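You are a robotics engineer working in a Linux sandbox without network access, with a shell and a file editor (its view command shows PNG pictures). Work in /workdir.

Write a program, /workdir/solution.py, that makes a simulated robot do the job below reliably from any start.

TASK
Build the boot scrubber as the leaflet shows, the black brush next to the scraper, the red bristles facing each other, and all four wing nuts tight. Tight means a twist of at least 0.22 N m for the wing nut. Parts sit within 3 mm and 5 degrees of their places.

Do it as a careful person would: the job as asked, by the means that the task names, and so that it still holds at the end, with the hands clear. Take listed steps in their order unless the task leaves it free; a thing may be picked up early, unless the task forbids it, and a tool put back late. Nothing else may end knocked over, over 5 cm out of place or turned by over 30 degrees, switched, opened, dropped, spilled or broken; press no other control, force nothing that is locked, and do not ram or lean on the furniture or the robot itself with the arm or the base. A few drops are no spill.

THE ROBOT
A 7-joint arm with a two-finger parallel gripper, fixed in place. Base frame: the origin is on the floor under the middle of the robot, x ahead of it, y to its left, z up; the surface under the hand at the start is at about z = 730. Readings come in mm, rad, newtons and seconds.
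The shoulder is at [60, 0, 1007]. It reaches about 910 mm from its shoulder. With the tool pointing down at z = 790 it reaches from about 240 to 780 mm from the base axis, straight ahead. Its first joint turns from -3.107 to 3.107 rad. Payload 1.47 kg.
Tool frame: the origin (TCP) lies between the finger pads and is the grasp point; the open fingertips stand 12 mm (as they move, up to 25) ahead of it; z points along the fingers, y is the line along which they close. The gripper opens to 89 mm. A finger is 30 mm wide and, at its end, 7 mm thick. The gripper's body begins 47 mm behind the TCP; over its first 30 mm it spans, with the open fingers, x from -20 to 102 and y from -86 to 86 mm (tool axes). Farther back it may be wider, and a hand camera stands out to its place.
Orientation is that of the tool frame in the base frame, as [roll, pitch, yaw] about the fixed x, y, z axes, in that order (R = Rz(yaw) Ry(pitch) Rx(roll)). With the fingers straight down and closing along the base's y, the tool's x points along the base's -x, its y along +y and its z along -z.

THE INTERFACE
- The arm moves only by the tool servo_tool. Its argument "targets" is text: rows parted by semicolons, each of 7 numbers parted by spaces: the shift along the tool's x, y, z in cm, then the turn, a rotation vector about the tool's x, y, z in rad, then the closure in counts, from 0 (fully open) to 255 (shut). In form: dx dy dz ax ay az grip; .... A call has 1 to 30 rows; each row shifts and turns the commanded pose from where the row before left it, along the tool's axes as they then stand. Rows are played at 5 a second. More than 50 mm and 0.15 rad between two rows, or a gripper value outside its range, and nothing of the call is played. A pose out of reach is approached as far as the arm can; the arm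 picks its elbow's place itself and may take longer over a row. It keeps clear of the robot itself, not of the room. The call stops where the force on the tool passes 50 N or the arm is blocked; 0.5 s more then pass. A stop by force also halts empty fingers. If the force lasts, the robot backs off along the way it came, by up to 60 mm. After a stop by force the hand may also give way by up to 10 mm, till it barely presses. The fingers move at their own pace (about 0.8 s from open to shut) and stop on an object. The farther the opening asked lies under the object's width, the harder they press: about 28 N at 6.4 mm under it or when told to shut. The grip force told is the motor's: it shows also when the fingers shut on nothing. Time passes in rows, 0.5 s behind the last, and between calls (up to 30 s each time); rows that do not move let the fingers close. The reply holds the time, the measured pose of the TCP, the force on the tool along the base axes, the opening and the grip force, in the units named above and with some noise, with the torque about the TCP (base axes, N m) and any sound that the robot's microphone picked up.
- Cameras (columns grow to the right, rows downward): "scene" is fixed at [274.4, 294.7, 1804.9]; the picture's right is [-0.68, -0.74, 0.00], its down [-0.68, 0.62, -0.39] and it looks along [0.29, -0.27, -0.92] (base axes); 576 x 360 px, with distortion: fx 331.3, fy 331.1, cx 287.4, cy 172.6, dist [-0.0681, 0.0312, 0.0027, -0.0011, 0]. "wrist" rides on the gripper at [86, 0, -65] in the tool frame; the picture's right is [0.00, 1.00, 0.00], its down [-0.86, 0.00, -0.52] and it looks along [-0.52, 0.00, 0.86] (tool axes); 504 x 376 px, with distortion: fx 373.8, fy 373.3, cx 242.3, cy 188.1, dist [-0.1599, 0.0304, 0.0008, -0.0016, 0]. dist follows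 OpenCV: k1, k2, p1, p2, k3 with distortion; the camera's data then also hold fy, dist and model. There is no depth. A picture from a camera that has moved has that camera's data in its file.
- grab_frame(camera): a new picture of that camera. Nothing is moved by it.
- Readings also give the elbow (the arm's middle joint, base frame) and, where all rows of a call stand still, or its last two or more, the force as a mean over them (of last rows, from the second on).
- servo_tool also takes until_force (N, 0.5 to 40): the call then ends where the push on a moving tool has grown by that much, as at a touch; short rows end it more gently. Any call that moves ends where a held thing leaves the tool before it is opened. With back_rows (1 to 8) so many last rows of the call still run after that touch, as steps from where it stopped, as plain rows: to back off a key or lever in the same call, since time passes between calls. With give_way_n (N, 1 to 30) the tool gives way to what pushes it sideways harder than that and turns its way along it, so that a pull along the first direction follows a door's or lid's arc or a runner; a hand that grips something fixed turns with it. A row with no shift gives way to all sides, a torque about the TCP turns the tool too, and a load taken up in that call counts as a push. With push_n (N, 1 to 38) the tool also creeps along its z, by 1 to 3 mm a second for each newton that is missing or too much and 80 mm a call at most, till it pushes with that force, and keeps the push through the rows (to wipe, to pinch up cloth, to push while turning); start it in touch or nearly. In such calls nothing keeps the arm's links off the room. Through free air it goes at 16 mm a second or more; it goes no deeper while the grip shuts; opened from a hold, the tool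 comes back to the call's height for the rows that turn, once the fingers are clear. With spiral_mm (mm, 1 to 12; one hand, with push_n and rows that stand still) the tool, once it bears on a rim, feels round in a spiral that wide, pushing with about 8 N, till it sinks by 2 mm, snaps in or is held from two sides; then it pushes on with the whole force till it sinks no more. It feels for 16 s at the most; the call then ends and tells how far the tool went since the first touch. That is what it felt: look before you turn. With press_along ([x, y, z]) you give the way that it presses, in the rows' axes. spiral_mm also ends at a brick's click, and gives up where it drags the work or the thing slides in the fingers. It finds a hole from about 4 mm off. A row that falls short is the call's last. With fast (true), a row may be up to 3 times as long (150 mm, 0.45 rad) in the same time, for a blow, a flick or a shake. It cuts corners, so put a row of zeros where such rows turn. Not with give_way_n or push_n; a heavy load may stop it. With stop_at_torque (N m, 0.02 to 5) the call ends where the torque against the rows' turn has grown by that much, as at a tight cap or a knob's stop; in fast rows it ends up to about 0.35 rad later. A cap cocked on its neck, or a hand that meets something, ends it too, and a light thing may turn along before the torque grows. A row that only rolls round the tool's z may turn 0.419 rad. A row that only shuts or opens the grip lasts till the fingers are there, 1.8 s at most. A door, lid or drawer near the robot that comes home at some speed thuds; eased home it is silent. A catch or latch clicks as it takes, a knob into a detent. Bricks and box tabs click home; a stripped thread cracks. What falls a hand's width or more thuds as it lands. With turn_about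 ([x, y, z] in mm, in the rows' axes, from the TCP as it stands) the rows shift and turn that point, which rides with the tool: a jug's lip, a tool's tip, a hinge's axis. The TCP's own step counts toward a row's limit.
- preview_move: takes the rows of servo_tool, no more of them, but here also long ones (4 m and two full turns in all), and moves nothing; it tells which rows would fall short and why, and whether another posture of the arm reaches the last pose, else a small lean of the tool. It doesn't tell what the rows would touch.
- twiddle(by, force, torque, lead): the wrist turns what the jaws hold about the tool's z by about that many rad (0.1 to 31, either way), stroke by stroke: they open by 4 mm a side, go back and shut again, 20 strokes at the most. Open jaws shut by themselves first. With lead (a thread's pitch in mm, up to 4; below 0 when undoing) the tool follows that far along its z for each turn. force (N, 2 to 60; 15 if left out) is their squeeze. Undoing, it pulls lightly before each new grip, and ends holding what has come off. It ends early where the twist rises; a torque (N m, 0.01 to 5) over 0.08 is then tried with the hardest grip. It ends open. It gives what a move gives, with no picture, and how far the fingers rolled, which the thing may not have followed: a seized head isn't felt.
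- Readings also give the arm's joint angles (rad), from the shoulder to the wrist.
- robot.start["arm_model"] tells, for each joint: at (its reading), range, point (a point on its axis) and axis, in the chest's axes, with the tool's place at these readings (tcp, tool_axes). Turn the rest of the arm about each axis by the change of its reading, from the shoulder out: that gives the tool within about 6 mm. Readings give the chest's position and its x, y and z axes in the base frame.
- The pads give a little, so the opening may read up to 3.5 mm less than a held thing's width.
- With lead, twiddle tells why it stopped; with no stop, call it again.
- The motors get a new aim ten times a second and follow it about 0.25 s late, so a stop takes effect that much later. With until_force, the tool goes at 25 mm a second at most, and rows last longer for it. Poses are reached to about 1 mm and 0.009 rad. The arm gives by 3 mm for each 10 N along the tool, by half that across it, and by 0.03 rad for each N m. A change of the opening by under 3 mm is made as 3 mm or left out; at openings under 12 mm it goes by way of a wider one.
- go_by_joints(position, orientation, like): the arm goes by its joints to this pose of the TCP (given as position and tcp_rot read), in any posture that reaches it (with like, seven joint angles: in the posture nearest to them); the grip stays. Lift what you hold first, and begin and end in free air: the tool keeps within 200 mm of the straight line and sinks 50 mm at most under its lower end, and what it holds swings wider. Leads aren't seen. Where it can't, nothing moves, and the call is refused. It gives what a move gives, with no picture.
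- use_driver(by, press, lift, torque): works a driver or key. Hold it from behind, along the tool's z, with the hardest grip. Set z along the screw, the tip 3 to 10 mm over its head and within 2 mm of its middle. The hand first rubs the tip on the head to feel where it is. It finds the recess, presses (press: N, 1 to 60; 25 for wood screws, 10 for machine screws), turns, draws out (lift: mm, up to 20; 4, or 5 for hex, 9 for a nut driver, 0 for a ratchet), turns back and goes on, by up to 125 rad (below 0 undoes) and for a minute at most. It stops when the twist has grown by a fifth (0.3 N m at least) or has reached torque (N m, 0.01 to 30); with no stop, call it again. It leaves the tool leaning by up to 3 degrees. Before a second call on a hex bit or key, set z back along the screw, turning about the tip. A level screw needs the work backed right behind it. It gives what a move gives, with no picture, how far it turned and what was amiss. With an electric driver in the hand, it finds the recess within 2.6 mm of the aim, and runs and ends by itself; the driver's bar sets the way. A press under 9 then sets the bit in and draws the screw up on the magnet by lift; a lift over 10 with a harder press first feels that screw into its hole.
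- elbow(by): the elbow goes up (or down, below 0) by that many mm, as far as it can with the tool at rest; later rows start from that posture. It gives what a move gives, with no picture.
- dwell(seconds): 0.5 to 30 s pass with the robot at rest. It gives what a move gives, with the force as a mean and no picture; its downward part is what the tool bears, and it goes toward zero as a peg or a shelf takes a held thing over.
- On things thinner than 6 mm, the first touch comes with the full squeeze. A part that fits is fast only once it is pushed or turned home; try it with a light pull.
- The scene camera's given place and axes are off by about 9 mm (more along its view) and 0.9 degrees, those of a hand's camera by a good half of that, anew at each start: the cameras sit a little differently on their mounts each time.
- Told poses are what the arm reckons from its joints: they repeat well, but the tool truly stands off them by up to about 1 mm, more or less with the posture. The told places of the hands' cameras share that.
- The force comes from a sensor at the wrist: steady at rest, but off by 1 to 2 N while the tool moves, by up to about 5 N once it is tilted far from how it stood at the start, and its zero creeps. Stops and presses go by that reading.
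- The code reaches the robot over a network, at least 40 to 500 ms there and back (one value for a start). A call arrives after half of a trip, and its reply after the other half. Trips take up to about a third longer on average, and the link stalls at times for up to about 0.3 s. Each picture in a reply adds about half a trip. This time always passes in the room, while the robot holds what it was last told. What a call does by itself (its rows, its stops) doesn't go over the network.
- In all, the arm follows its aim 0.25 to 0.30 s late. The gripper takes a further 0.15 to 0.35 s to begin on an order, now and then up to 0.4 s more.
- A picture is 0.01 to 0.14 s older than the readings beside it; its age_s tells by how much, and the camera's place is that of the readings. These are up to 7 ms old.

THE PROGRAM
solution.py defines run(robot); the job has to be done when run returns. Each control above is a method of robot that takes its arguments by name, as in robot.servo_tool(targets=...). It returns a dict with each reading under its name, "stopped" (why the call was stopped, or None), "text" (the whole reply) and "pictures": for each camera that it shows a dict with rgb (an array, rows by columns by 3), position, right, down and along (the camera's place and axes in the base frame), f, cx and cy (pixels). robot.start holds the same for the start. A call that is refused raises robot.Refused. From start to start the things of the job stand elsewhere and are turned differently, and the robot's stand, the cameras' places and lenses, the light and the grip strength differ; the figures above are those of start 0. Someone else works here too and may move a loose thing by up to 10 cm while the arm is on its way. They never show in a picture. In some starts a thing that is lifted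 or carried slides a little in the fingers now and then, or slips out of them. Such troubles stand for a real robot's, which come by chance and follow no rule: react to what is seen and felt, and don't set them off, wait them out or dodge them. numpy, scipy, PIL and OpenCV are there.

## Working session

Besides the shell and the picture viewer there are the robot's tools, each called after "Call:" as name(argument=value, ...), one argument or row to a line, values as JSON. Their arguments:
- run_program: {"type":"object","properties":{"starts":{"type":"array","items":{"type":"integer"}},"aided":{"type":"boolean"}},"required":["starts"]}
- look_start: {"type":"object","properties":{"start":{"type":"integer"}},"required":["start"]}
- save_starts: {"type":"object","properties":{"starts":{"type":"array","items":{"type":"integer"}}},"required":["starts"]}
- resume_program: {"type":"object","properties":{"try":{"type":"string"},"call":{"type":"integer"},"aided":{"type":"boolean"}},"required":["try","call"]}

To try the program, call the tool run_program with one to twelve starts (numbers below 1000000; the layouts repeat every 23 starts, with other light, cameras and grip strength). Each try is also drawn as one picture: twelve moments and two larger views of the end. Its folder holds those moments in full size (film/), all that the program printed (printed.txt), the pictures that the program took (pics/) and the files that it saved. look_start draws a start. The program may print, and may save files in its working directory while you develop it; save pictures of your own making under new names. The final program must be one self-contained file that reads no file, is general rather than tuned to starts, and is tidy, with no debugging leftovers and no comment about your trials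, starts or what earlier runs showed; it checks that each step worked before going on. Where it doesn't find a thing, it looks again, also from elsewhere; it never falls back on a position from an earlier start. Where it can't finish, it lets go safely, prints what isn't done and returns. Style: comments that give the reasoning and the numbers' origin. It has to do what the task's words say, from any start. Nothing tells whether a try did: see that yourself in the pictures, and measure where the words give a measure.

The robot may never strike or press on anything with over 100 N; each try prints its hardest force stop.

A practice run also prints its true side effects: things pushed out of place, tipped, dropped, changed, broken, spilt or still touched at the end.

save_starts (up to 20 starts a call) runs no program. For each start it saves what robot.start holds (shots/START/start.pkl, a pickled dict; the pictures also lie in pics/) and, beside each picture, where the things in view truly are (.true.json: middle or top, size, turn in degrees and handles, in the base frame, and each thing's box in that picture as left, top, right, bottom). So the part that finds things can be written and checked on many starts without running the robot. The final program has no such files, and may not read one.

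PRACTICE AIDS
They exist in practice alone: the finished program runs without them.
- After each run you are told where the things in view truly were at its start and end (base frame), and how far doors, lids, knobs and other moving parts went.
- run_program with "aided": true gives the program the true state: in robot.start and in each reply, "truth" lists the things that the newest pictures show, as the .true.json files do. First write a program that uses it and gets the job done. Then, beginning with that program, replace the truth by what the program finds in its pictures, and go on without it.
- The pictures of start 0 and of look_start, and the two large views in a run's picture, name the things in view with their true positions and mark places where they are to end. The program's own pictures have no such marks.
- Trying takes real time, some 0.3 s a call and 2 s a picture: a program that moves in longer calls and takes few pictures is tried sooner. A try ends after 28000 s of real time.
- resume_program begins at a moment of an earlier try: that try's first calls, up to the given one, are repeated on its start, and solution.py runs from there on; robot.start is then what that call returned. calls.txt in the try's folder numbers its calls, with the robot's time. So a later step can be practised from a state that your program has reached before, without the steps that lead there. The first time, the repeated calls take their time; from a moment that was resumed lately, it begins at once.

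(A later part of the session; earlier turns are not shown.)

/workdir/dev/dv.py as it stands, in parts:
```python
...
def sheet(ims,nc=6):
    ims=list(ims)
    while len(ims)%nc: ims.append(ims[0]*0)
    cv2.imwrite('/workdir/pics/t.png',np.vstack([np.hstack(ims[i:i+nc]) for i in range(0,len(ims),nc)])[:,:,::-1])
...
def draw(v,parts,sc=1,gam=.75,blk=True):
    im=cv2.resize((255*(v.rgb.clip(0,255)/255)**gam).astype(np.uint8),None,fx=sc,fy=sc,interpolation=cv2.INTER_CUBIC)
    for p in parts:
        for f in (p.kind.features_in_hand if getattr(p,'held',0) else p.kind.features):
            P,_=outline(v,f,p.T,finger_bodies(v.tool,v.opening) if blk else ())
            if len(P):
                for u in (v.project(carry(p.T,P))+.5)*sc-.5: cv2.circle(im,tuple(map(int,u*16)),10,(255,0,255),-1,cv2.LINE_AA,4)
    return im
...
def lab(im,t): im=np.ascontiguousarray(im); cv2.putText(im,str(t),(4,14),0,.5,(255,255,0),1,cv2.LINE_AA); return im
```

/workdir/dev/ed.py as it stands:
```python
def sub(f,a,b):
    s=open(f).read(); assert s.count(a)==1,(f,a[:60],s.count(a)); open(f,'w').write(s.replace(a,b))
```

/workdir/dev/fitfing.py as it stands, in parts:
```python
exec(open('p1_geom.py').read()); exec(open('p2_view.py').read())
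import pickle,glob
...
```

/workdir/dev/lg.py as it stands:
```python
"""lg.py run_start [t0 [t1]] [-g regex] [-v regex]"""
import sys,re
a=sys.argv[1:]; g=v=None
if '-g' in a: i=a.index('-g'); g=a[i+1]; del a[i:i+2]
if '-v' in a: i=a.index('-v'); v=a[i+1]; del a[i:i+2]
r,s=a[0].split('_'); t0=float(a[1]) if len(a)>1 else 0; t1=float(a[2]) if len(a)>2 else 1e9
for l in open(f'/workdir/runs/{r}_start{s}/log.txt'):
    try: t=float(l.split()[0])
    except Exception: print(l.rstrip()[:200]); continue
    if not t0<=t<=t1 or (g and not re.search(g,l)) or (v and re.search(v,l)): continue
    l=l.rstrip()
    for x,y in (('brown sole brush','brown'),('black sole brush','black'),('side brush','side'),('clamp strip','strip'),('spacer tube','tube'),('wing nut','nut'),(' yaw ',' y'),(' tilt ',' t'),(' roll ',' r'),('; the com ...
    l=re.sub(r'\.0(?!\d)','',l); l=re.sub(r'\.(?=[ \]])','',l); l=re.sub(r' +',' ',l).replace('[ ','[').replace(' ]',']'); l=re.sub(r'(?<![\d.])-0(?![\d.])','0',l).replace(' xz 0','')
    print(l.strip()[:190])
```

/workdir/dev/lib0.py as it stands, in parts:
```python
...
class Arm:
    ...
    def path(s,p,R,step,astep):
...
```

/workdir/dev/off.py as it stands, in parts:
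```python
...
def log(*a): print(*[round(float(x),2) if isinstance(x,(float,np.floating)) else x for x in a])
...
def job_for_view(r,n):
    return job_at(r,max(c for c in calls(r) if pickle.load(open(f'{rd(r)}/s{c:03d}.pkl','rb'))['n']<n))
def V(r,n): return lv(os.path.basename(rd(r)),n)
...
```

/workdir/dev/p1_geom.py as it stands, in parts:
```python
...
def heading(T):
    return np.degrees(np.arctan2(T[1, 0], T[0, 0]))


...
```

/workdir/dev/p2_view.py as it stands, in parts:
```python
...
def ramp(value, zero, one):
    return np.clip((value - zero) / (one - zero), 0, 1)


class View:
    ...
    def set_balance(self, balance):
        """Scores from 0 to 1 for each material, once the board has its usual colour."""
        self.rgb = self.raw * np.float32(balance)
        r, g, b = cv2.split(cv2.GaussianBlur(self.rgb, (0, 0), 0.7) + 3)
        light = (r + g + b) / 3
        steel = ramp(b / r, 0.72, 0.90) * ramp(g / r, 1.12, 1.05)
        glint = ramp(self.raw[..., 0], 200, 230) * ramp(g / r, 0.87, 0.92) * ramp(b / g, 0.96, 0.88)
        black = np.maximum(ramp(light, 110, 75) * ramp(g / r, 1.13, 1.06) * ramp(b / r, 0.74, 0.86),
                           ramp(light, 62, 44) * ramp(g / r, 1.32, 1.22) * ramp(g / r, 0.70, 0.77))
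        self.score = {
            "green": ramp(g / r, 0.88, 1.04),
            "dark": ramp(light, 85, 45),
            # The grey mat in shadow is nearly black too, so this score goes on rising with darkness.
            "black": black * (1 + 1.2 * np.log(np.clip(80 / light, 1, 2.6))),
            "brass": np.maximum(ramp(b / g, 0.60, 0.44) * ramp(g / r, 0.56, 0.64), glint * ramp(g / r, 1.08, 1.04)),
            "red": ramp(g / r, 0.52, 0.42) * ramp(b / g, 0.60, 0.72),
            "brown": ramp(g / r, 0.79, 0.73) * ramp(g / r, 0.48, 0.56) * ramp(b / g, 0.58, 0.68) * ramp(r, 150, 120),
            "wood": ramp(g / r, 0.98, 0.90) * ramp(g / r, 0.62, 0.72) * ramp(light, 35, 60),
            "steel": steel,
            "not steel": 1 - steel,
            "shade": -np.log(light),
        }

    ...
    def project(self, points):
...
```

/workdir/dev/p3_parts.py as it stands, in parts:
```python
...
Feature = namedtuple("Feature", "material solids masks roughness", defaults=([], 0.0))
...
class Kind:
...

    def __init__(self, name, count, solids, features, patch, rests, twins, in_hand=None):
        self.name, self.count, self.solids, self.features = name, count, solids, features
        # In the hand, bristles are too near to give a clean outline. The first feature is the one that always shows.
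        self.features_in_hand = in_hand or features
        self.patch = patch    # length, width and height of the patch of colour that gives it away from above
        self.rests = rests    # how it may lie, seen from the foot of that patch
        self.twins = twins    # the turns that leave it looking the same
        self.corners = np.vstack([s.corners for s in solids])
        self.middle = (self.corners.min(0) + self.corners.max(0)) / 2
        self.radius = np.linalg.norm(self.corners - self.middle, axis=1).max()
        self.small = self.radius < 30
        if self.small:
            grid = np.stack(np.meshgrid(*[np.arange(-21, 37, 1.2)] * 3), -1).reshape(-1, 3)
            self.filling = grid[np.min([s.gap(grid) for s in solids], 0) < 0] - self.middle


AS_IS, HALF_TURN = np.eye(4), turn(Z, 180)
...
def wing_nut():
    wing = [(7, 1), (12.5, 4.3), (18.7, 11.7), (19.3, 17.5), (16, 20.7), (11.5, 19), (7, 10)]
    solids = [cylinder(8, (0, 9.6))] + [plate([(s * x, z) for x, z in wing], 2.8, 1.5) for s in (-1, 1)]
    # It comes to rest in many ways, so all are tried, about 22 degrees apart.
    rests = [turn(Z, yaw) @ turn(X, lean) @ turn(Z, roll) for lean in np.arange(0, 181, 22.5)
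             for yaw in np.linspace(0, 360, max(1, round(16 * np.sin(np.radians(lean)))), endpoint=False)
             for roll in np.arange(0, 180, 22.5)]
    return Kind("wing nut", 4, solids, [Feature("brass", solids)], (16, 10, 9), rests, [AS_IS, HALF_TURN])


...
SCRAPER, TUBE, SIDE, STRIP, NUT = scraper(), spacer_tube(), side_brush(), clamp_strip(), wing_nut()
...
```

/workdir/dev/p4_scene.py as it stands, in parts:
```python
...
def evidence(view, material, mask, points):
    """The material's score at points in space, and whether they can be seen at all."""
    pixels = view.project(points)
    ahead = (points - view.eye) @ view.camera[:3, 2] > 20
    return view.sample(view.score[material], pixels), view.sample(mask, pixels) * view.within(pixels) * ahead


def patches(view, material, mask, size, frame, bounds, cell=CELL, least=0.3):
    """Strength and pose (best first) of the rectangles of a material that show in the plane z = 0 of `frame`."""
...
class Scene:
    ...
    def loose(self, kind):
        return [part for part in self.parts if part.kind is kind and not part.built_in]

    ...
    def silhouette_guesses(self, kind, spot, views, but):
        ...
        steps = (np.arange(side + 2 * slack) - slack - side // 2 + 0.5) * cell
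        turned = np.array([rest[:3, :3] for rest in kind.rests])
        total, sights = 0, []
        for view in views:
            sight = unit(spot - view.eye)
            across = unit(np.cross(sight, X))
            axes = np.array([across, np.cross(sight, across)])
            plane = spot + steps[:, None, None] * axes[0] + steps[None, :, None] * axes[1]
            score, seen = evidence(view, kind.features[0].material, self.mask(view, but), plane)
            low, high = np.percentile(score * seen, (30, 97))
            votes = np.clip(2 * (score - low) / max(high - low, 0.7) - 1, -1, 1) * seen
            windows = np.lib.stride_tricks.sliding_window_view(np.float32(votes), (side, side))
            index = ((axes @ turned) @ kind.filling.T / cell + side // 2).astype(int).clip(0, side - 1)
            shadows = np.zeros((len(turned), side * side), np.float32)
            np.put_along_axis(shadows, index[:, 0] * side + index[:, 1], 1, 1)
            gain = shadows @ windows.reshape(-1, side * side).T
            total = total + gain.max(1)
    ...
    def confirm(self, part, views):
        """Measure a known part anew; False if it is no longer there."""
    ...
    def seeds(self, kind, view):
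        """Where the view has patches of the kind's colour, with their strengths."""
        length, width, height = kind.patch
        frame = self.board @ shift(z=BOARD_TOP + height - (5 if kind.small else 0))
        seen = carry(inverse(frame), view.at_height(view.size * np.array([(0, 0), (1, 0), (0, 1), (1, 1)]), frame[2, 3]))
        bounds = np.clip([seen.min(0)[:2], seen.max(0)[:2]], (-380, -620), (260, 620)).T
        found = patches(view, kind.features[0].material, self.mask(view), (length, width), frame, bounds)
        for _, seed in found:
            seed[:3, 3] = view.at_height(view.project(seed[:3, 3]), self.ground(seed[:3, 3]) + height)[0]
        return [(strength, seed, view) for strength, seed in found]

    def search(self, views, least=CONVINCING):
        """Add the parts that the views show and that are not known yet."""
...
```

View /workdir/pics/t.png

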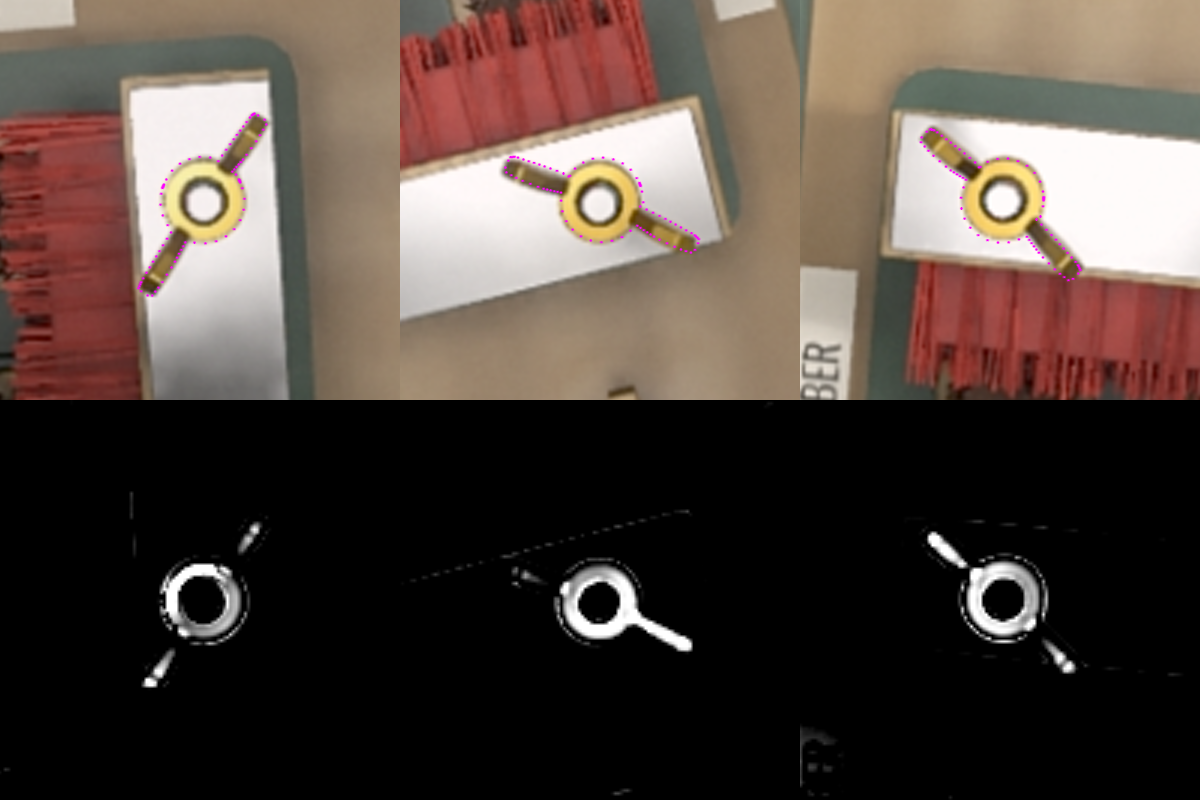

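```bash
cd /workdir/dev; cat >> off.py <<'E'
def zoom(v,parts,z=3,r=60,mat=None,c=None):
    im=draw(v,parts,z) if mat is None else np.dstack([np.uint8(cv2.resize(v.score[mat],None,fx=z,fy=z).clip(0,2)*127)]*3)
    c=(v.project(parts[0].middle if c is None else c)*z).astype(int); R=int(r*z)
    im=cv2.copyMakeBorder(im,R,R,R,R,cv2.BORDER_CONSTANT); c=c.clip(0,v.size*z)
    return lab(im[c[1]:c[1]+2*R,c[0]:c[0]+2*R],getattr(v,'n',''))
E
cat > t2.py <<'E'
from off import *
A=[];B=[]
for r,n in (('018_4',66),('018_13',74),('018_15',50),('018_15',61),('018_16',71),('018_2',64),('018_16',67),('018_15',67),('018_4',80),('018_2',94),('018_2',78),('018_10',74)):
    v=V(r,n); ps=[p for p in v.parts if p.kind is NUT]
    ps.sort(key=lambda p: np.linalg.norm(v.project(p.middle)-v.size/2))
    A.append(zoom(v,ps[:1],2,50)); B.append(zoom(v,ps[:1],2,50,'brass'))
sheet(A[:6]+B[:6]+A[6:]+B[6:],6)
E
python3 t2.py
```

```text
(no output)
```

View /workdir/pics/t.png

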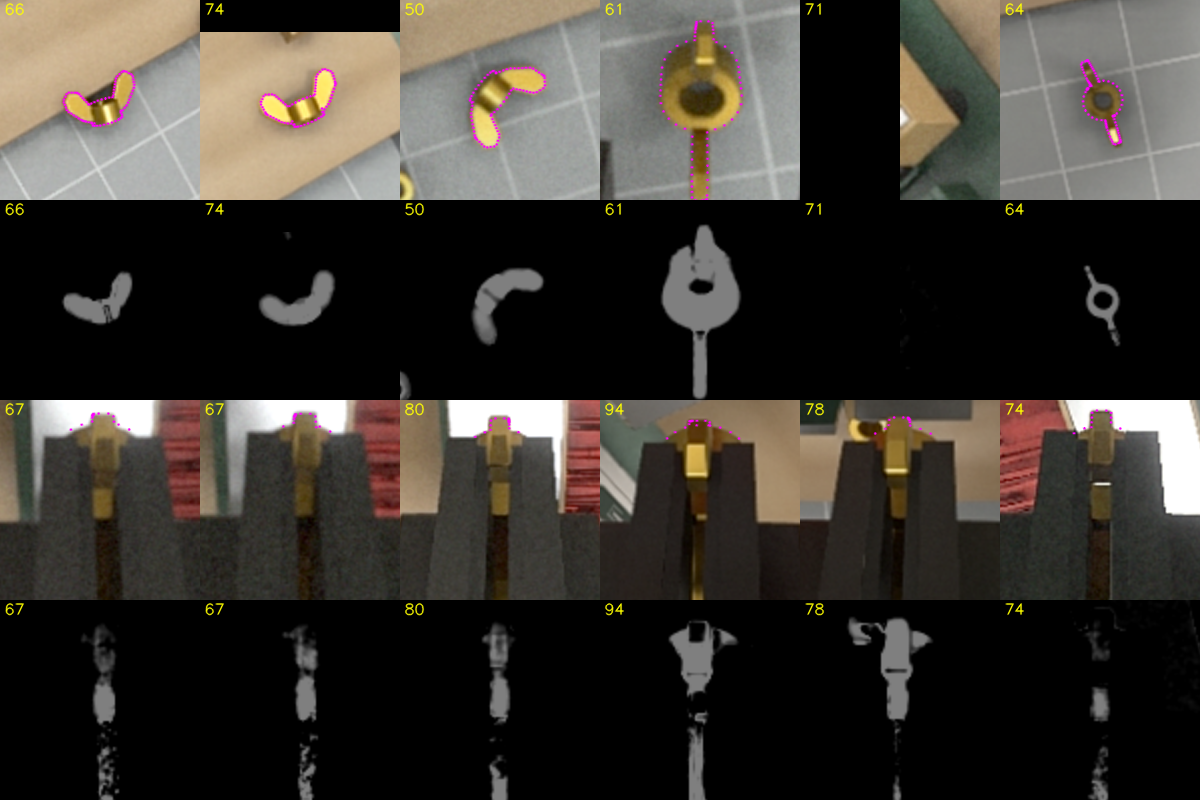

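```bash
cd /workdir/dev; cat ed.py; cp -r /workdir/dev /workdir/dev_018; python3 - <<'E'
from ed import sub
sub('p2_view.py','''        self.score = {
''','''        brass = np.maximum(ramp(b / g, 0.60, 0.44) * ramp(g / r, 0.56, 0.64), glint * ramp(g / r, 1.08, 1.04))
        self.score = {
''')
sub('p2_view.py','''            "brass": np.maximum(ramp(b / g, 0.60, 0.44) * ramp(g / r, 0.56, 0.64), glint * ramp(g / r, 1.08, 1.04)),
''','''            "brass": brass,
            # Thin brass edges blur into the grey mat or a shiny strip; against those, being yellowish is enough.
            "yellow": brass + np.maximum(brass, ramp(b / g, 0.90, 0.72)),
''')
sub('p3_parts.py','''rests, twins, in_hand=None):''','''rests, twins, in_hand=None, colour=None):''')
sub('p3_parts.py','''        self.patch = patch    # length, width and height of the patch of colour that gives it away from above
''','''        self.colour = colour or features[0].material
        self.patch = patch    # length, width and height of the patch of that colour, which gives it away from above
''')
sub('p3_parts.py','''[Feature("brass", solids)], (16, 10, 9), rests, [AS_IS, HALF_TURN])''','''[Feature("yellow", solids)], (16, 10, 9), rests, [AS_IS, HALF_TURN], colour="brass")''')
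sub('p4_scene.py','''evidence(view, kind.features[0].material, self''','''evidence(view, kind.colour, self''')
sub('p4_scene.py','''patches(view, kind.features[0].material, self''','''patches(view, kind.colour, self''')
E
cat > t3.py <<'E'
from off import *
from multiprocessing import Pool
def one(a):
    r,n,mat=a
    NUT.features[0]=NUT.features[0]._replace(material=mat)
    job=job_for_view(r,n); S=job.scene; v=V(r,n)
    ps=[p for p in S.loose(NUT)]
    if not ps: return None
    p=min(ps,key=lambda p: np.linalg.norm(v.project(p.middle)-v.size/2))
    t=min([t for t in v.truth if 'nut' in t['name']],key=lambda t: np.linalg.norm(t['centre']-p.middle))
    if np.linalg.norm(t['centre']-p.middle)>15: return None
    ok=S.confirm(p,[v]); lean=np.degrees(np.arccos(np.clip(p.T[2,2],-1,1)))
    return ok,p.value[0],(p.middle-t['centre']).round(1),round(lean),t['tilt']
jobs=[]
for s in (2,4,7,10,13,15,16):
    L=open(f'../runs/018_start{s}/log.txt').read().split('\n')
    for i,l in enumerate(L):
        if 'fetch wing' in l and (m:=re.search(r'(?:seen|confirmed) (\d+) wing',L[i+1])): jobs.append((f'018_{s}',int(m[1])))
with Pool(4) as P:
    A=P.map(one,[j+('brass',) for j in jobs]); B=P.map(one,[j+('yellow',) for j in jobs])
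for j,a,b in zip(jobs,A,B):
    if a: print(j[0],j[1],'true',a[4],'|',a[0],a[1],a[2],a[3],'|',b[0],b[1],b[2],b[3])
E
nproc; time OMP_NUM_THREADS=1 python3 t3.py
```

```text
def sub(f,a,b):
    s=open(f).read(); assert s.count(a)==1,(f,a[:60],s.count(a)); open(f,'w').write(s.replace(a,b))
2
018_2 61 true 90 | True 0.87 [1.1 0.7 0.7] 88 | True 0.99 [1.8 0.6 4. ] 65
018_2 64 true 0 | True 0.72 [2.7 1.5 4.1] 163 | True 1.0 [1.5 1.4 0.7] 0
018_2 67 true 90 | True 0.78 [1.5 0.5 0.6] 89 | True 0.81 [1.4 0.5 0.4] 89
018_2 70 true 90 | True 0.9 [1.5 0.7 0.3] 90 | True 1.0 [1.5 0.6 0.4] 90
018_2 73 true 0 | True 0.72 [2.  1.  0.7] 0 | True 0.99 [2.  1.  0.7] 0
018_2 75 true 0 | True 0.72 [2.8 1.  5.1] 159 | True 1.0 [1.8 1.  0.7] 0
018_2 79 true 0 | True 0.89 [1.5 0.7 0.7] 0 | True 0.92 [1.5 0.7 0.7] 0
018_2 82 true 90 | True 0.77 [ 2.7  1.  -0.3] 106 | True 0.91 [2.6 0.9 0.5] 89
018_2 85 true 0 | True 0.77 [1.4 0.9 0.7] 0 | True 1.0 [1.5 0.9 0.7] 0
018_2 88 true 90 | True 0.82 [2.  1.4 1.8] 81 | True 0.95 [2.  1.3 1.8] 81
018_4 54 true 90 | True 0.9 [1.4 0.4 0.4] 97 | True 0.99 [1.4 0.5 0.4] 98
018_4 57 true 90 | True 0.86 [1.1 0.4 0.7] 89 | True 1.0 [1.2 0.2 0.7] 89
018_4 60 true 0 | True 0.78 [1.7 0.8 1. ] 0 | True 0.99 [1.7 0.8 1. ] 0
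018_4 63 true 90 | True 0.85 [1.6 0.4 0.5] 90 | True 0.95 [1.7 0.3 0.5] 90
018_4 66 true 0 | False 0.46 [ 3.1 -0.4  1. ] 0 | True 0.98 [0.9 0.9 1. ] 0
018_4 67 true 71 | True 0.91 [1.  0.2 1. ] 66 | True 0.97 [0.9 0.3 1. ] 66
018_4 70 true 0 | True 0.79 [1.2 0.7 1. ] 0 | True 0.99 [1.2 0.8 1. ] 0
018_4 72 true 88 | True 0.93 [2.  0.2 0.6] 89 | True 0.98 [1.8 0.1 0.5] 96
018_4 75 true 0 | True 0.72 [1.  0.3 1. ] 0 | True 0.99 [ 1.6 -0.3  4.3] 166
018_4 78 true 0 | True 0.8 [1.5 1.  1. ] 0 | True 0.98 [1.4 0.9 1. ] 0
018_4 82 true 0 | True 0.85 [1.8 0.3 1. ] 0 | True 1.0 [1.3 0.3 3. ] 170
018_7 52 true 90 | True 0.81 [1.2 1.4 0.7] 89 | True 1.0 [1.2 1.1 0.5] 90
018_7 55 true 0 | True 0.64 [1.9 1.1 5. ] 162 | True 1.0 [1.7 1.  5.2] 161
018_7 59 true 90 | True 0.87 [0.5 1.4 1.8] 83 | True 0.99 [0.5 1.4 1.8] 82
018_7 63 true 0 | True 0.9 [0.6 1.8 0.9] 0 | True 0.92 [0.6 1.8 0.9] 0
018_7 66 true 90 | True 0.88 [0.7 1.2 0.5] 90 | True 0.99 [0.7 1.2 0.5] 90
018_7 68 true 90 | True 0.86 [1.3 1.8 1.6] 84 | True 0.99 [1.4 1.7 0.8] 88
018_7 71 true 90 | True 0.85 [1.  1.8 0.9] 88 | True 1.0 [0.9 1.4 0.7] 89
018_7 74 true 90 | True 0.88 [1.8 1.6 1.3] 85 | True 1.0 [1.4 1.4 0.5] 90
018_7 77 true 0 | True 0.64 [-0.3 -0.7  5.6] 58 | True 1.0 [1.4 1.7 0.9] 0
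018_7 82 true 90 | True 0.81 [0.5 1.1 0.9] 87 | True 0.99 [0.7 1.  0.7] 89
018_7 85 true 0 | True 0.67 [0.9 1.3 0.9] 0 | True 0.99 [0.9 1.3 0.9] 0
018_10 49 true 90 | True 0.93 [ 1.7 -1.2  0.7] 98 | True 1.0 [ 1.7 -1.2  0.7] 98
018_10 53 true 0 | True 0.82 [ 1.3 -1.1  1.3] 0 | True 0.9 [ 2.7 -2.2  4.1] 166
018_10 56 true 90 | True 0.91 [ 1.7 -0.9  1. ] 89 | True 0.94 [ 1.7 -0.9  1. ] 89
018_10 59 true 0 | True 0.74 [ 2.8 -0.8  4.5] 166 | True 0.93 [ 2.8 -0.8  4.6] 166
018_10 63 true 90 | True 0.88 [ 0.6 -1.7  0.8] 93 | True 0.99 [ 0.5 -1.5  0.8] 94
018_10 66 true 0 | True 0.8 [ 0.9 -1.4  1.3] 0 | True 0.97 [ 0.9 -2.   2.4] 176
018_10 69 true 90 | True 0.84 [ 1.5 -0.5  2.3] 81 | True 0.94 [ 1.5 -0.5  2.4] 81
018_10 72 true 0 | True 0.57 [ 0.6 -0.8  1.3] 0 | True 0.98 [ 0.9 -0.9  1.3] 0
018_13 59 true 90 | True 0.85 [-0.9  0.2  0.9] 95 | True 0.99 [-0.9  0.2  0.7] 101
018_13 62 true 0 | True 0.72 [-1.1  0.5  1.4] 0 | True 1.0 [-1.1  0.6  1.4] 0
018_13 65 true 90 | True 0.88 [-0.5  0.7  2.4] 82 | True 0.95 [-0.6  0.7  2.4] 82
018_13 68 true 0 | True 0.7 [-0.9  0.4  1.4] 0 | True 0.98 [ 0.6 -0.6  7. ] 156
018_13 71 true 90 | True 0.91 [-0.8  0.4  0.7] 102 | True 1.0 [-0.8  0.4  0.6] 103
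018_13 74 true 0 | False 0.43 [1.3 2.5 1.4] 0 | True 0.96 [-0.6  0.8  1.4] 0
018_13 75 true 90 | True 0.93 [-0.6  0.1  0.9] 90 | True 0.96 [-0.6  0.1  0.9] 91
018_13 78 true 0 | True 0.51 [-1.6  4.8  3.9] 30 | True 0.85 [-1.8  4.7  4.4] 53
018_13 82 true 0 | True 0.7 [ 1.8 -0.8  6.6] 158 | True 1.0 [-0.6  0.3  1.3] 0
018_13 86 true 0 | True 0.86 [0.  0.3 1.4] 0 | True 1.0 [ 0.4 -0.1  3.7] 170
018_15 47 true 90 | True 0.81 [-0.9  1.   0.2] 102 | True 0.99 [-0.7  1.   0.5] 93
018_15 50 true 0 | False 0.41 [-0.4  4.4  0.9] 0 | True 0.98 [-1.1  1.4  0.9] 0
018_15 51 true 90 | True 0.89 [-0.4  0.7  0.8] 89 | True 1.0 [-0.5  0.6  0.9] 88
018_15 54 true 0 | True 0.73 [-0.5  4.8  3. ] 19 | True 0.96 [-0.1  4.9  4.4] 165
018_15 57 true 90 | True 0.93 [-0.7  1.5  0.5] 90 | True 0.97 [-1.   1.4  0.5] 91
018_15 60 true 0 | True 0.58 [1.3 0.3 4.2] 167 | True 0.95 [0.9 0.3 4.8] 164
018_15 62 true 0 | True 0.61 [2.4 0.1 6.7] 155 | True 0.99 [-0.2  0.7  0.9] 0
018_15 65 true 0 | True 0.72 [-1.1  0.5  0.9] 0 | True 1.0 [-0.9  0.4  0.9] 0
018_15 68 true 88 | True 0.81 [-0.8  1.1  1.2] 86 | True 1.0 [-0.8  1.2  1.1] 87
018_15 71 true 90 | True 0.68 [-1.2  0.8  0.8] 89 | True 0.98 [-0.9  0.8  2. ] 81
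018_15 74 true 0 | True 0.55 [-0.1 -0.3  4.4] 165 | True 0.98 [-1.5  0.9  0.9] 0
018_16 47 true 90 | True 0.8 [-1.6  0.2 -0.2] 93 | True 0.99 [-1.7  0.3 -0.8] 108
018_16 50 true 0 | True 0.63 [-0.8 -1.8  3.3] 166 | True 0.99 [-2.2 -0.4  0.3] 0
018_16 54 true 80 | True 0.84 [-1.6  0.2  0.4] 81 | True 1.0 [-1.6  0.2  0.5] 80
018_16 57 true 90 | True 0.74 [-1.9 -0.4  0.2] 88 | True 1.0 [-1.7 -0.4  0.1] 89
018_16 59 true 90 | True 0.83 [-1.9  0.4 -0.2] 94 | True 0.99 [-1.8  0.5 -0.2] 94
018_16 62 true 0 | True 0.63 [-1.8 -0.2  0.3] 0 | True 0.99 [-1.7 -0.3  0.3] 0
018_16 65 true 0 | True 0.61 [-1.8 -0.3  0.3] 0 | True 1.0 [-1.6 -0.4  0.3] 0
018_16 68 true 90 | True 0.86 [-1.5  0.4 -0.2] 92 | True 0.99 [-1.6  0.5 -0.1] 92
018_16 71 true 0 | False 0.41 [1.2 1.2 0.3] 0 | True 0.97 [-1.7  0.1  0.3] 0
real	0m12.785s
user	0m22.755s
sys	0m1.445s
```

```bash
cd /workdir/dev; cat > t3.py <<'E'
from off import *
from multiprocessing import Pool
F=NUT.features[0]
def one(a):
    r,ns,mats=a
    NUT.features[:]=[F._replace(material=m) for m in mats]
    job=job_for_view(r,ns[0]); S=job.scene; vs=[V(r,n) for n in ns]; v=vs[-1]
    ps=[p for p in S.loose(NUT)]
    if not ps: return None
    p=min(ps,key=lambda p: np.linalg.norm(vs[0].project(p.middle)-v.size/2))
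    t=min([t for t in v.truth if 'nut' in t['name']],key=lambda t: np.linalg.norm(t['centre']-p.middle))
    if np.linalg.norm(t['centre']-p.middle)>15: return None
    S.confirm(p,vs[:1]); ok=S.confirm(p,vs); lean=np.degrees(np.arccos(np.clip(p.T[2,2],-1,1)))
    return ok,p.value[0],(p.middle-t['centre']).round(1),lean,t['tilt'],(heading(p.T)-t['yaw']+45)%90-45
jobs=[]
for r in sorted(glob.glob('../runs/01[368]_start*')):
    L=open(r+'/log.txt').read().split('\n'); name=os.path.basename(r).replace('start','')
    for i,l in enumerate(L):
        if 'plan ' in l:
            ns=[int(m[1]) for k in L[max(0,i-4):i] if (m:=re.search(r'seen (\d+) wing',k))]
            if len(ns)>=2 and ns[-1]-ns[-2]==1: jobs.append((name,ns[-2:]))
opts=[('brass',),('yellow',),('brass','yellow')]
with Pool(2) as P: R=[P.map(one,[j+(o,) for j in jobs]) for o in opts]
for o,A in zip(opts,R):
    A=[a for a in A if a]; e=np.array([abs(a[3]-a[4]) for a in A]); y=np.array([abs(a[5]) for a in A if a[4]<5])
    print(o,len(A),'min value',min(a[1] for a in A),'lean err',np.percentile(e,(50,75,90,97,100)),'yaw',np.percentile(y,(50,90,100)))
for j,*rs in zip(jobs,*R):
    if rs[0] and max(abs(a[3]-a[4]) for a in rs)>6: print(j,'true',rs[0][4],*[(a[1],round(a[3])) for a in rs])
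E
time OMP_NUM_THREADS=1 python3 t3.py
```

```text
multiprocessing.pool.RemoteTraceback: 
"""
Traceback (most recent call last):
  File "/workdir/dev/t3.py", line 7, in one
    job=job_for_view(r,ns[0]); S=job.scene; vs=[V(r,n) for n in ns]; v=vs[-1]
  File "/workdir/dev/off.py", line 24, in job_for_view
    return job_at(r,max(c for c in calls(r) if pickle.load(open(f'{rd(r)}/s{c:03d}.pkl','rb'))['n']<n))
  File "/workdir/dev/off.py", line 19, in job_at
    job=Job(R); job.arm.__dict__.update(S['arm']); job.scene=Scene(S['base']); job.scene.board=S['board']; job.safe_height=S['safe']; job.n=S['n']
                                                                                               ~^^^^^^^^^
KeyError: 'board'
"""

The above exception was the direct cause of the following exception:

Traceback (most recent call last):
  File "/workdir/dev/t3.py", line 23, in <module>
    with Pool(2) as P: R=[P.map(one,[j+(o,) for j in jobs]) for o in opts]
                          ~~~~~^^^^^^^^^^^^^^^^^^^^^^^^^^^^
KeyError: 'board'

real	0m26.478s
user	0m42.958s
sys	0m1.067s
```

```bash
cd /workdir/dev; sed -i "s|job.scene.board=S\['board'\]|job.scene.board=S.get('board',S['base'])|" off.py; time OMP_NUM_THREADS=1 python3 t3.py
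```

```text
('brass',) 129 min value 0.35 lean err [ 0.1   0.66  1.12  1.97 13.21] yaw [ 0.26  0.67 26.56]
('yellow',) 129 min value 0.49 lean err [  0.17   0.67   1.24   1.97 154.17] yaw [ 0.28  0.73 26.37]
('brass', 'yellow') 129 min value 0.75 lean err [ 0.12  0.59  1.17  1.93 14.79] yaw [ 0.28  0.69 26.5 ]
('013_1', [54, 55]) true 0 (0.79, 0) (0.49, 154) (0.9, 0)
('013_20', [56, 57]) true 0 (0.81, 0) (0.51, 154) (0.9, 0)
('018_15', [54, 55]) true 0 (0.72, 13) (0.87, 16) (0.79, 15)
real	2m12.078s
user	4m14.348s
sys	0m3.892s
```

```bash
cd /workdir/dev; python3 lg.py 018_15 470 545 | cut -c1-170; python3 lg.py 018_13 945 1045 -g 'seen|plan|put|fetch'| cut -c1-170; python3 lg.py 018_2 1085 1135 | cut -c1-170;  python3 lg.py 018_7 835 900 | cut -c1-170; python3 lg.py 018_16 555 625 | cut -c1-170
```

```text
470 fetch nut [447.6 -137.6 740.9] y166 t0 call 253
475.7 not confirmed 50 nut [447.6 -137.6 740.9] y166 t0 [0.41 0.41] | [448 -142 740] y166 t0
475.7 TROUBLE it is not where it was
475.7 fetch nut [468.5 -195.3 738.8] y-57 t92 xz 4 call 256
478.1 seen 51 nut [468.6 -195.3 738.8] y-58 t89 xz -1 [0.89 0.89] | [469 -196 738] y-58 t90
485.8 seen 52 nut [468.5 -195.5 738.3] y-59 t89 [0.91 0.94] | [469 -196 738] y-58 t90
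488.4 plan stage y-149 t0 r0 w 39.6 51.6 cost 30 -> [445.9 -139.9 732.7] y51 t74 r0
492.8 grip 38.7 off [-0.1 0.5 0.3] f [-0.4 -0.2 1.3]
495.3 swing refused [439.5 -147.9 971.5] y51 t74 r0 [-0.51 -0.08 0.04 2.13 0 1.09 2.12] [-0.96 0.05 0 2.36 1.18 1.55 -2.44]
503.8 in hand 53 [-0.2 -0.1 -0.1] [0.95 134] w 38.7 nut [447.8 -138.1 953.3] y141 t15 | [449 -139 953] y141 t16
508.4 put down dz 9.74 True
511.7 fetch nut [447.6 -138.1 740.9] y141 t0 call 274
517.5 seen 54 nut [446.5 -136.2 743] y145 t19 xz 12 [0.73 0.73] | [447 -141 740] y167 t0
524.5 seen 55 nut [447.9 -137.6 752.9] y140 t13 xz 2 [0.72 0.77] | [448 -139 752] y141 t16
527.3 plan final y140 t2 r-13 w 3 18 cost 0 -> [616.5 -149.9 828.6] y-15 t0 r0
531.4 grip 3.5 off [-0.5 0.2 -0.7] f [0.2 -0.5 2]
537.1 in hand 56 DOUBT [0 0 0] [0.39 36 0.44] w 3.5 nut [616.9 -149.9 871.4] y-15 t0 | [618 -151 871] y-15 t1
543.7 lowered [0.2 -0.1 0.8] drop 0 f [-0.5 0 1.2] stopped
948 fetch nut [529.6 -383.9 750.1] y81 t90 xz -17 call 441
950.8 seen 75 nut [529.4 -382.9 749.9] y-98 t90 xz 15 [0.93 0.93] | [530 -383 749] y81 t90
957 seen 76 nut [529.8 -383.2 749.6] y-99 t91 xz 18 [0.91 0.84] | [530 -383 749] y81 t90
957 plan stage y-9 t0 r0 w 37.71 49.71 cost 30 grounded -> [445.8 -259.9 733.1] y31 t76 r0
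975.3 put down dz 19.02 True
978.5 fetch nut [448.1 -259.2 741.4] y-78 t0 call 457
984.1 seen 78 nut [450.4 -252.2 743.9] y-68 t30 xz 29 [0.51 0.51] | [452 -257 740] y111 t0
989.8 seen 79 nut [452.1 -256.1 741] y111 t0 [0.63 0.81] | [452 -257 740] y111 t0
997.7 seen 80 nut [452.1 -256.2 740.9] y111 t0 [0.75 0.59] | [452 -257 740] y111 t0
1000.6 plan stage y-69 t0 r0 w 16.6 28.6 cost 100 rough -> [448 -158.5 731] y-29 t0 r0
1014.5 put down dz -0.31 True
1017.9 fetch nut [448 -158.1 741.4] y151 t0 call 478
1020.1 seen 82 nut [450.8 -159.8 746.6] y150 t158 xz 22 [0.7 0.7] | [449 -159 740] y151 t0
1026.2 seen 83 nut [447.8 -158.3 741.1] y151 t0 [0.86 0.91] | [449 -159 740] y151 t0
1033.5 seen 84 nut [448 -158.3 741] y150 t0 [0.9 0.89] | [449 -159 740] y151 t0
1033.5 plan final y-30 t0 r0 w 3 18 cost 0 -> [752.8 33.8 829] y0 t0 r0
1086.6 seen 88 nut [507 -313.6 750.8] y-142 t81 xz 13 [0.82 0.82] | [505 -315 749] y-144 t90
1094.1 seen 89 nut [506.3 -313.9 749.1] y-144 t90 xz 18 [0.88 0.92] | [505 -315 749] y-144 t90
1094.1 plan stage y126 t0 r0 w 37.68 49.68 cost 30 grounded -> [447.8 -219.8 732.4] y27 t75 r0
1101.4 grip 0 off [-0.4 0.1 -1.2] f [0 1 3.3]
1101.4 TROUBLE the fingers closed to 0 mm
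1104.7 fetch nut [506.3 -313.9 749.1] y-144 t90 xz 18 call 567
1112.8 seen 91 nut [517.2 -330.7 751.2] y89 t178 xz 2 [0.81 0.82] | [515 -332 751] y-90 t0
1116.8 seen 92 nut [517.4 -331.4 751.3] y90 t0 [0.85 0.89] | [515 -332 751] y-90 t0
1126.6 seen 93 nut [517 -331.4 751.7] y90 t0 [0.89 0.89] | [515 -332 751] y-90 t0
1126.6 plan final y90 t-3 r0 w 3 18 cost 6 -> [754.4 134.1 828.3] y-120 t-3 r0
1130.5 grip 3.6 off [0 -0.5 -0.2] f [-0.4 -0.2 -1.1]
  File "solution.py", line 1947, in run
    job.build()
    ~~~~~~~~~^^
  File "solution.py", line 1939, in build
    self.carry_out(*STEPS[-1])
    ~~~~~~~~~~~~~~^^^^^^^^^^^^
  File "solution.py", line 1929, in carry_out
    self.persist(lambda: not self.empty(kind, seats) and not self.scene.slack_nuts(), lambda: self.attempt(kind, seats),
    ~~~~~~~~~~~~^^^^^^^^^^^^^^^^^^^^^^^^^^^^^^^^^^^^^^^^^^^^^^^^^^^^^^^^^^^^^^^^^^^^^^^^^^^^^^^^^^^^^^^^^^^^^^^^^^^^^^^^
                 ^^^^^^^^^^^^^^^^^^^^^^^^^^^^^^^^^^^^^^^^^^^^^^^^^^^^^^^^^^^
  File "solution.py", line 1921, in persist
    action()
    ~~~~~~^^
  File "solution.py", line 1929, in <lambda>
    self.persist(lambda: not self.empty(kind, seats) and not self.scene.slack_nuts(), lambda: self.attempt(kind, seats),
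                                                                                              ~~~~~~~~~~~~^^^^^^^^^^^^^
  File "solution.py", line 1855, in attempt
    self.search_for(kind)
    ~~~~~~~~~~~~~~~^^^^^^
  File "solution.py", line 1565, in search_for
    raise GiveUp(f"no loose {kind.name} was found")
<run_path>.GiveUp: no loose wing nut was found

841.5 seen 67 nut [460.7 -231.9 738.5] y150 t89 xz 1 [0.89 0.89] | [460 -233 738] y150 t90
844.8 plan stage y-120 t0 r0 w 39.6 51.6 cost 30 grounded -> [459 -160.9 738.6] y-20 t0 r0
850.7 grip 25.2 off [-0.1 -0.6 -1.8] f [0.5 -0.7 0.5]
850.7 TROUBLE the fingers closed to 25 mm
853.8 fetch nut [466 -291.7 738.5] y-154 t94 xz -2 call 415
857.9 seen 68 nut [466.3 -291.2 739.6] y-154 t84 xz 4 [0.86 0.86] | [465 -293 738] y-154 t90
864.2 seen 69 nut [466.1 -291.3 738.8] y26 t88 xz -1 [0.9 0.93] | [465 -293 738] y-154 t90
864.2 plan stage y116 t0 r0 w 39.59 51.59 cost 30 grounded -> [449 -174.8 732.7] y-84 t73 r0
870.5 grip 10.8 off [-0.3 -0.4 -1.9] f [0.5 -0.6 0.3]
870.5 TROUBLE the fingers closed to 11 mm
873.8 fetch nut [464 -236 738.7] y144 t89 xz 17 call 426
882.6 seen 71 nut [464.6 -236.6 738.6] y143 t89 xz 20 [0.88 0.87] | [464 -238 738] y144 t90
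888.5 seen 72 nut [464.7 -236.5 738.4] y143 t90 xz 19 [0.86 0.85] | [464 -238 738] y144 t90
888.5 plan stage y-37 t0 r0 w 20.21 32.21 cost 108 rough -> [446.3 -167.3 738.6] y-17 t0 r0
893 grip 19.5 off [0 -0.2 -0.5] f [0.3 -0.5 0.5]
896.4 in hand 73 DOUBT [0 0 0] [0.26 128 0.43] w 19.5 nut [449.5 -157.6 869.8] y163 t90 xz 19 | [447 -157 870] y171 t88
555.5 twist 0.49 0.3 w 4 19.9 f [2 -0.9 -0.6]
556.7 twist 0.55 0.36 w 4 19.5 f [0.1 -0.2 0]
556.7 tight z 0
558.1 fetch nut [485.1 -157.5 739.6] y39 t79 xz 22 call 299
561.5 seen 54 nut [484.4 -157.8 739.4] y38 t81 xz 22 [0.84 0.84] | [486 -158 739] y39 t80
565.5 seen 55 nut [484.7 -157.5 738.8] y38 t81 xz 23 [0.86 0.83] | [486 -158 739] y39 t80
565.5 plan stage y4 t0 r0 w 29.15 41.15 cost 168 rough -> [443.8 -109.1 737.8] y-16 t0 r0
569.7 grip 15.5 off [-0.5 0.1 -0.2] f [-0.7 1.2 2.2]
572.6 in hand 56 DOUBT [0 0 0] [0.03 84 0.17] w 15.5 nut [446 -118.6 870.2] y18 t80 xz 23 | [442 -125 871] y-44 t101
578.6 put down dz -0.74 True
581.5 fetch nut [446.4 -119.1 738.8] y18 t80 xz 23 call 315
582.7 seen 57 nut [441.1 -124.4 738.2] y-40 t88 xz 15 [0.74 0.74] | [443 -124 738] y-41 t90
587.7 seen 58 nut [441.2 -124.2 737.8] y-40 t89 xz 17 [0.87 0.96] | [443 -124 738] y-41 t90
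587.7 plan stage y-130 t0 r0 w 37.83 49.83 cost 30 grounded -> [445.3 -81.5 732] y70 t74 r0
594.2 grip 0 off [0.8 0.4 -1.6] f [0.6 -0.2 -0.3]
594.2 TROUBLE the fingers closed to 0 mm
597 fetch nut [422.5 -347.7 737.9] y-149 t91 xz 4 call 325
601.4 seen 59 nut [423.1 -346.6 737.8] y-148 t94 xz 9 [0.83 0.83] | [425 -347 738] y31 t90
604.9 seen 60 nut [423.4 -346.8 738] y-150 t90 xz -1 [0.87 0.92] | [425 -347 738] y31 t90
604.9 plan stage y-60 t0 r0 w 39.59 51.59 cost 30 -> [444 -239.9 732] y20 t75 r0
609.4 grip 38.8 off [0 0.3 0] f [0.7 0 -0.2]
615.7 in hand 61 [-0.3 -0.1 -0.1] [0.91 134] w 38.8 nut [445.9 -239.3 953.1] y-69 t15 | [447 -239 953] y110 t15
621.2 put down dz 1.27 True
624.7 fetch nut [446.5 -239.2 740.3] y-69 t0 call 341
```

```bash
cd /workdir/dev; cat > t4.py <<'E'
import glob,re,os,sys
for r in sorted(glob.glob('../runs/0%s_start*'%sys.argv[1])):
    L=open(r+'/log.txt').read().split('\n'); name=os.path.basename(r).replace('start','')
    for i,l in enumerate(L):
        if 'plan stage' in l and re.search(r'w (3[0-9]|4[01])\.\d+ ',l) and 'rough' not in l:
            seen=[k for k in L[:i] if 'seen' in k][-1]
            if 'wing' not in seen: continue
            g=[k for k in L[i:i+4] if ' grip ' in k]
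            tr=[k for k in L[i:i+5] if 'TROUBLE' in k]
            m=re.search(r'\[(.*?)\] yaw (\S+) tilt (\S+) xz (\S+)',seen)
            print(name,l.split()[0],re.sub(' +',' ',m[1]),'t',m[3],'xz',m[4],re.search(r'cost \S+',l)[0],'G' if 'grounded' in l else '-',re.sub(' +',' ',g[0].split('grip')[1]) if g else '', 'FAIL' if tr else '')
E
python3 t4.py '1[3468]'
```

```text
013_1 462.6  444.5 -267.8 738.4 t 88 xz 1 cost 30.0 -  38.8 off [ 0.5 0.6 -0.8] f [-0.2 0. 0.3] 
013_1 605.1  452.4 -340.4 738.1 t 90 xz -0 cost 30.0 -  38.8 off [ 0.1 0.1 -0.8] f [-0.3 -0.5 0.7] 
013_1 839.9  503.2 -423.3 748.8 t 90 xz 17 cost 30.0 G  38.0 off [ 0.3 -1.1 -0.8] f [ 0.6 -0.5 3. ] 
013_1 1055.0  447.5 -159.3 738.  t 89 xz -16 cost 30.0 G  38.0 off [ 0.2 -0.7 -1.4] f [ 0.2 -0.2 4.5] 
013_1 1249.0  592.4 -244.1 748.7 t 90 xz 18 cost 30.0 G  38.0 off [-0.2 -0.6 -1.7] f [-1.2 0.3 3.9] 
013_1 1470.3  605.6 -198.9 747.8 t 118 xz -0 cost 50.0 G  38.8 off [ 0.1 -1.1 -1.9] f [ 0.2 -0.5 2.6] 
013_1 1495.7  433.4 -138.8 737.2 t 119 xz -0 cost 30.0 G  FAIL
013_1 1510.0  433.5 -138.8 737.3 t 119 xz -1 cost 30.0 G  FAIL
013_1 1529.1  433.4 -138.7 737.1 t 119 xz -0 cost 30.0 G  FAIL
013_1 1545.2  433.3 -138.7 736.9 t 118 xz -0 cost 30.0 G  FAIL
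013_1 1561.8  433.4 -138.6 737.4 t 119 xz -0 cost 30.0 G  FAIL
013_1 1581.5  433.2 -138.8 736.7 t 118 xz 0 cost 30.0 G  FAIL
013_1 1598.4  433.3 -138.6 736.5 t 118 xz -0 cost 30.0 G  FAIL
013_20 644.2  434.4 -254.7 738.1 t 90 xz 0 cost 30.0 -  38.8 off [ 0. -0.2 0.4] f [0.4 0.1 0.1] 
013_20 790.3  548.2 -182.8 747.7 t 91 xz 17 cost 30.0 G  38.0 off [-0. -0.5 -1.5] f [-0.2 0.9 2.7] 
013_20 944.5  506.7 -367.1 747.8 t 91 xz 17 cost 30.0 G  38.0 off [-0. -0.7 -0.9] f [ 1.7 -0.4 2.4] 
013_3 571.2  424.4 -423.2 737.4 t 90 xz 2 cost 30.0 -  38.8 off [-0. 0.1 -0.5] f [ 0. -0.1 0.8] 
013_3 735.6  454.4 -370.9 737.3 t 90 xz -1 cost 34.5 -  38.8 off [ 0.2 -0.3 -0.4] f [ 0.1 -0.4 0.4] 
013_3 991.8  538.5 -384. 748.  t 89 xz 17 cost 75.0 G  37.7 off [-0.9 -0.9 -1. ] f [ 1. -1.5 2.9] 
013_3 1031.1  446.9 -270.4 736.8 t 89 xz 16 cost 30.0 G  37.9 off [ 1. -0.1 -1.2] f [-0.7 -0.4 3.9] 
013_3 1067.4  447.6 -190.7 736.8 t 89 xz -17 cost 30.0 G  37.9 off [ 1. -0.5 -1. ] f [ 0.2 -0.1 4.5] 
013_3 1096.2  447.5 -131.3 737.1 t 89 xz -18 cost 30.0 G  37.9 off [ 0.7 0.3 -1.4] f [-1.5 0.2 5.5] 
013_3 1130.0 447.1 -90.8 737.2 t 89 xz 17 cost 50.0 G  37.9 off [-0.7 0.1 -1.8] f [ 0.8 -0.3 3.2] Traceback (most recent call last):
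  File "/workdir/dev/t4.py", line 3, in <module>
    L=open(r+'/log.txt').read().split('\n'); name=os.path.basename(r).replace('start','')
      ~~~~^^^^^^^^^^^^^^
FileNotFoundError: [Errno 2] No such file or directory: '../runs/014_start20/log.txt'
```

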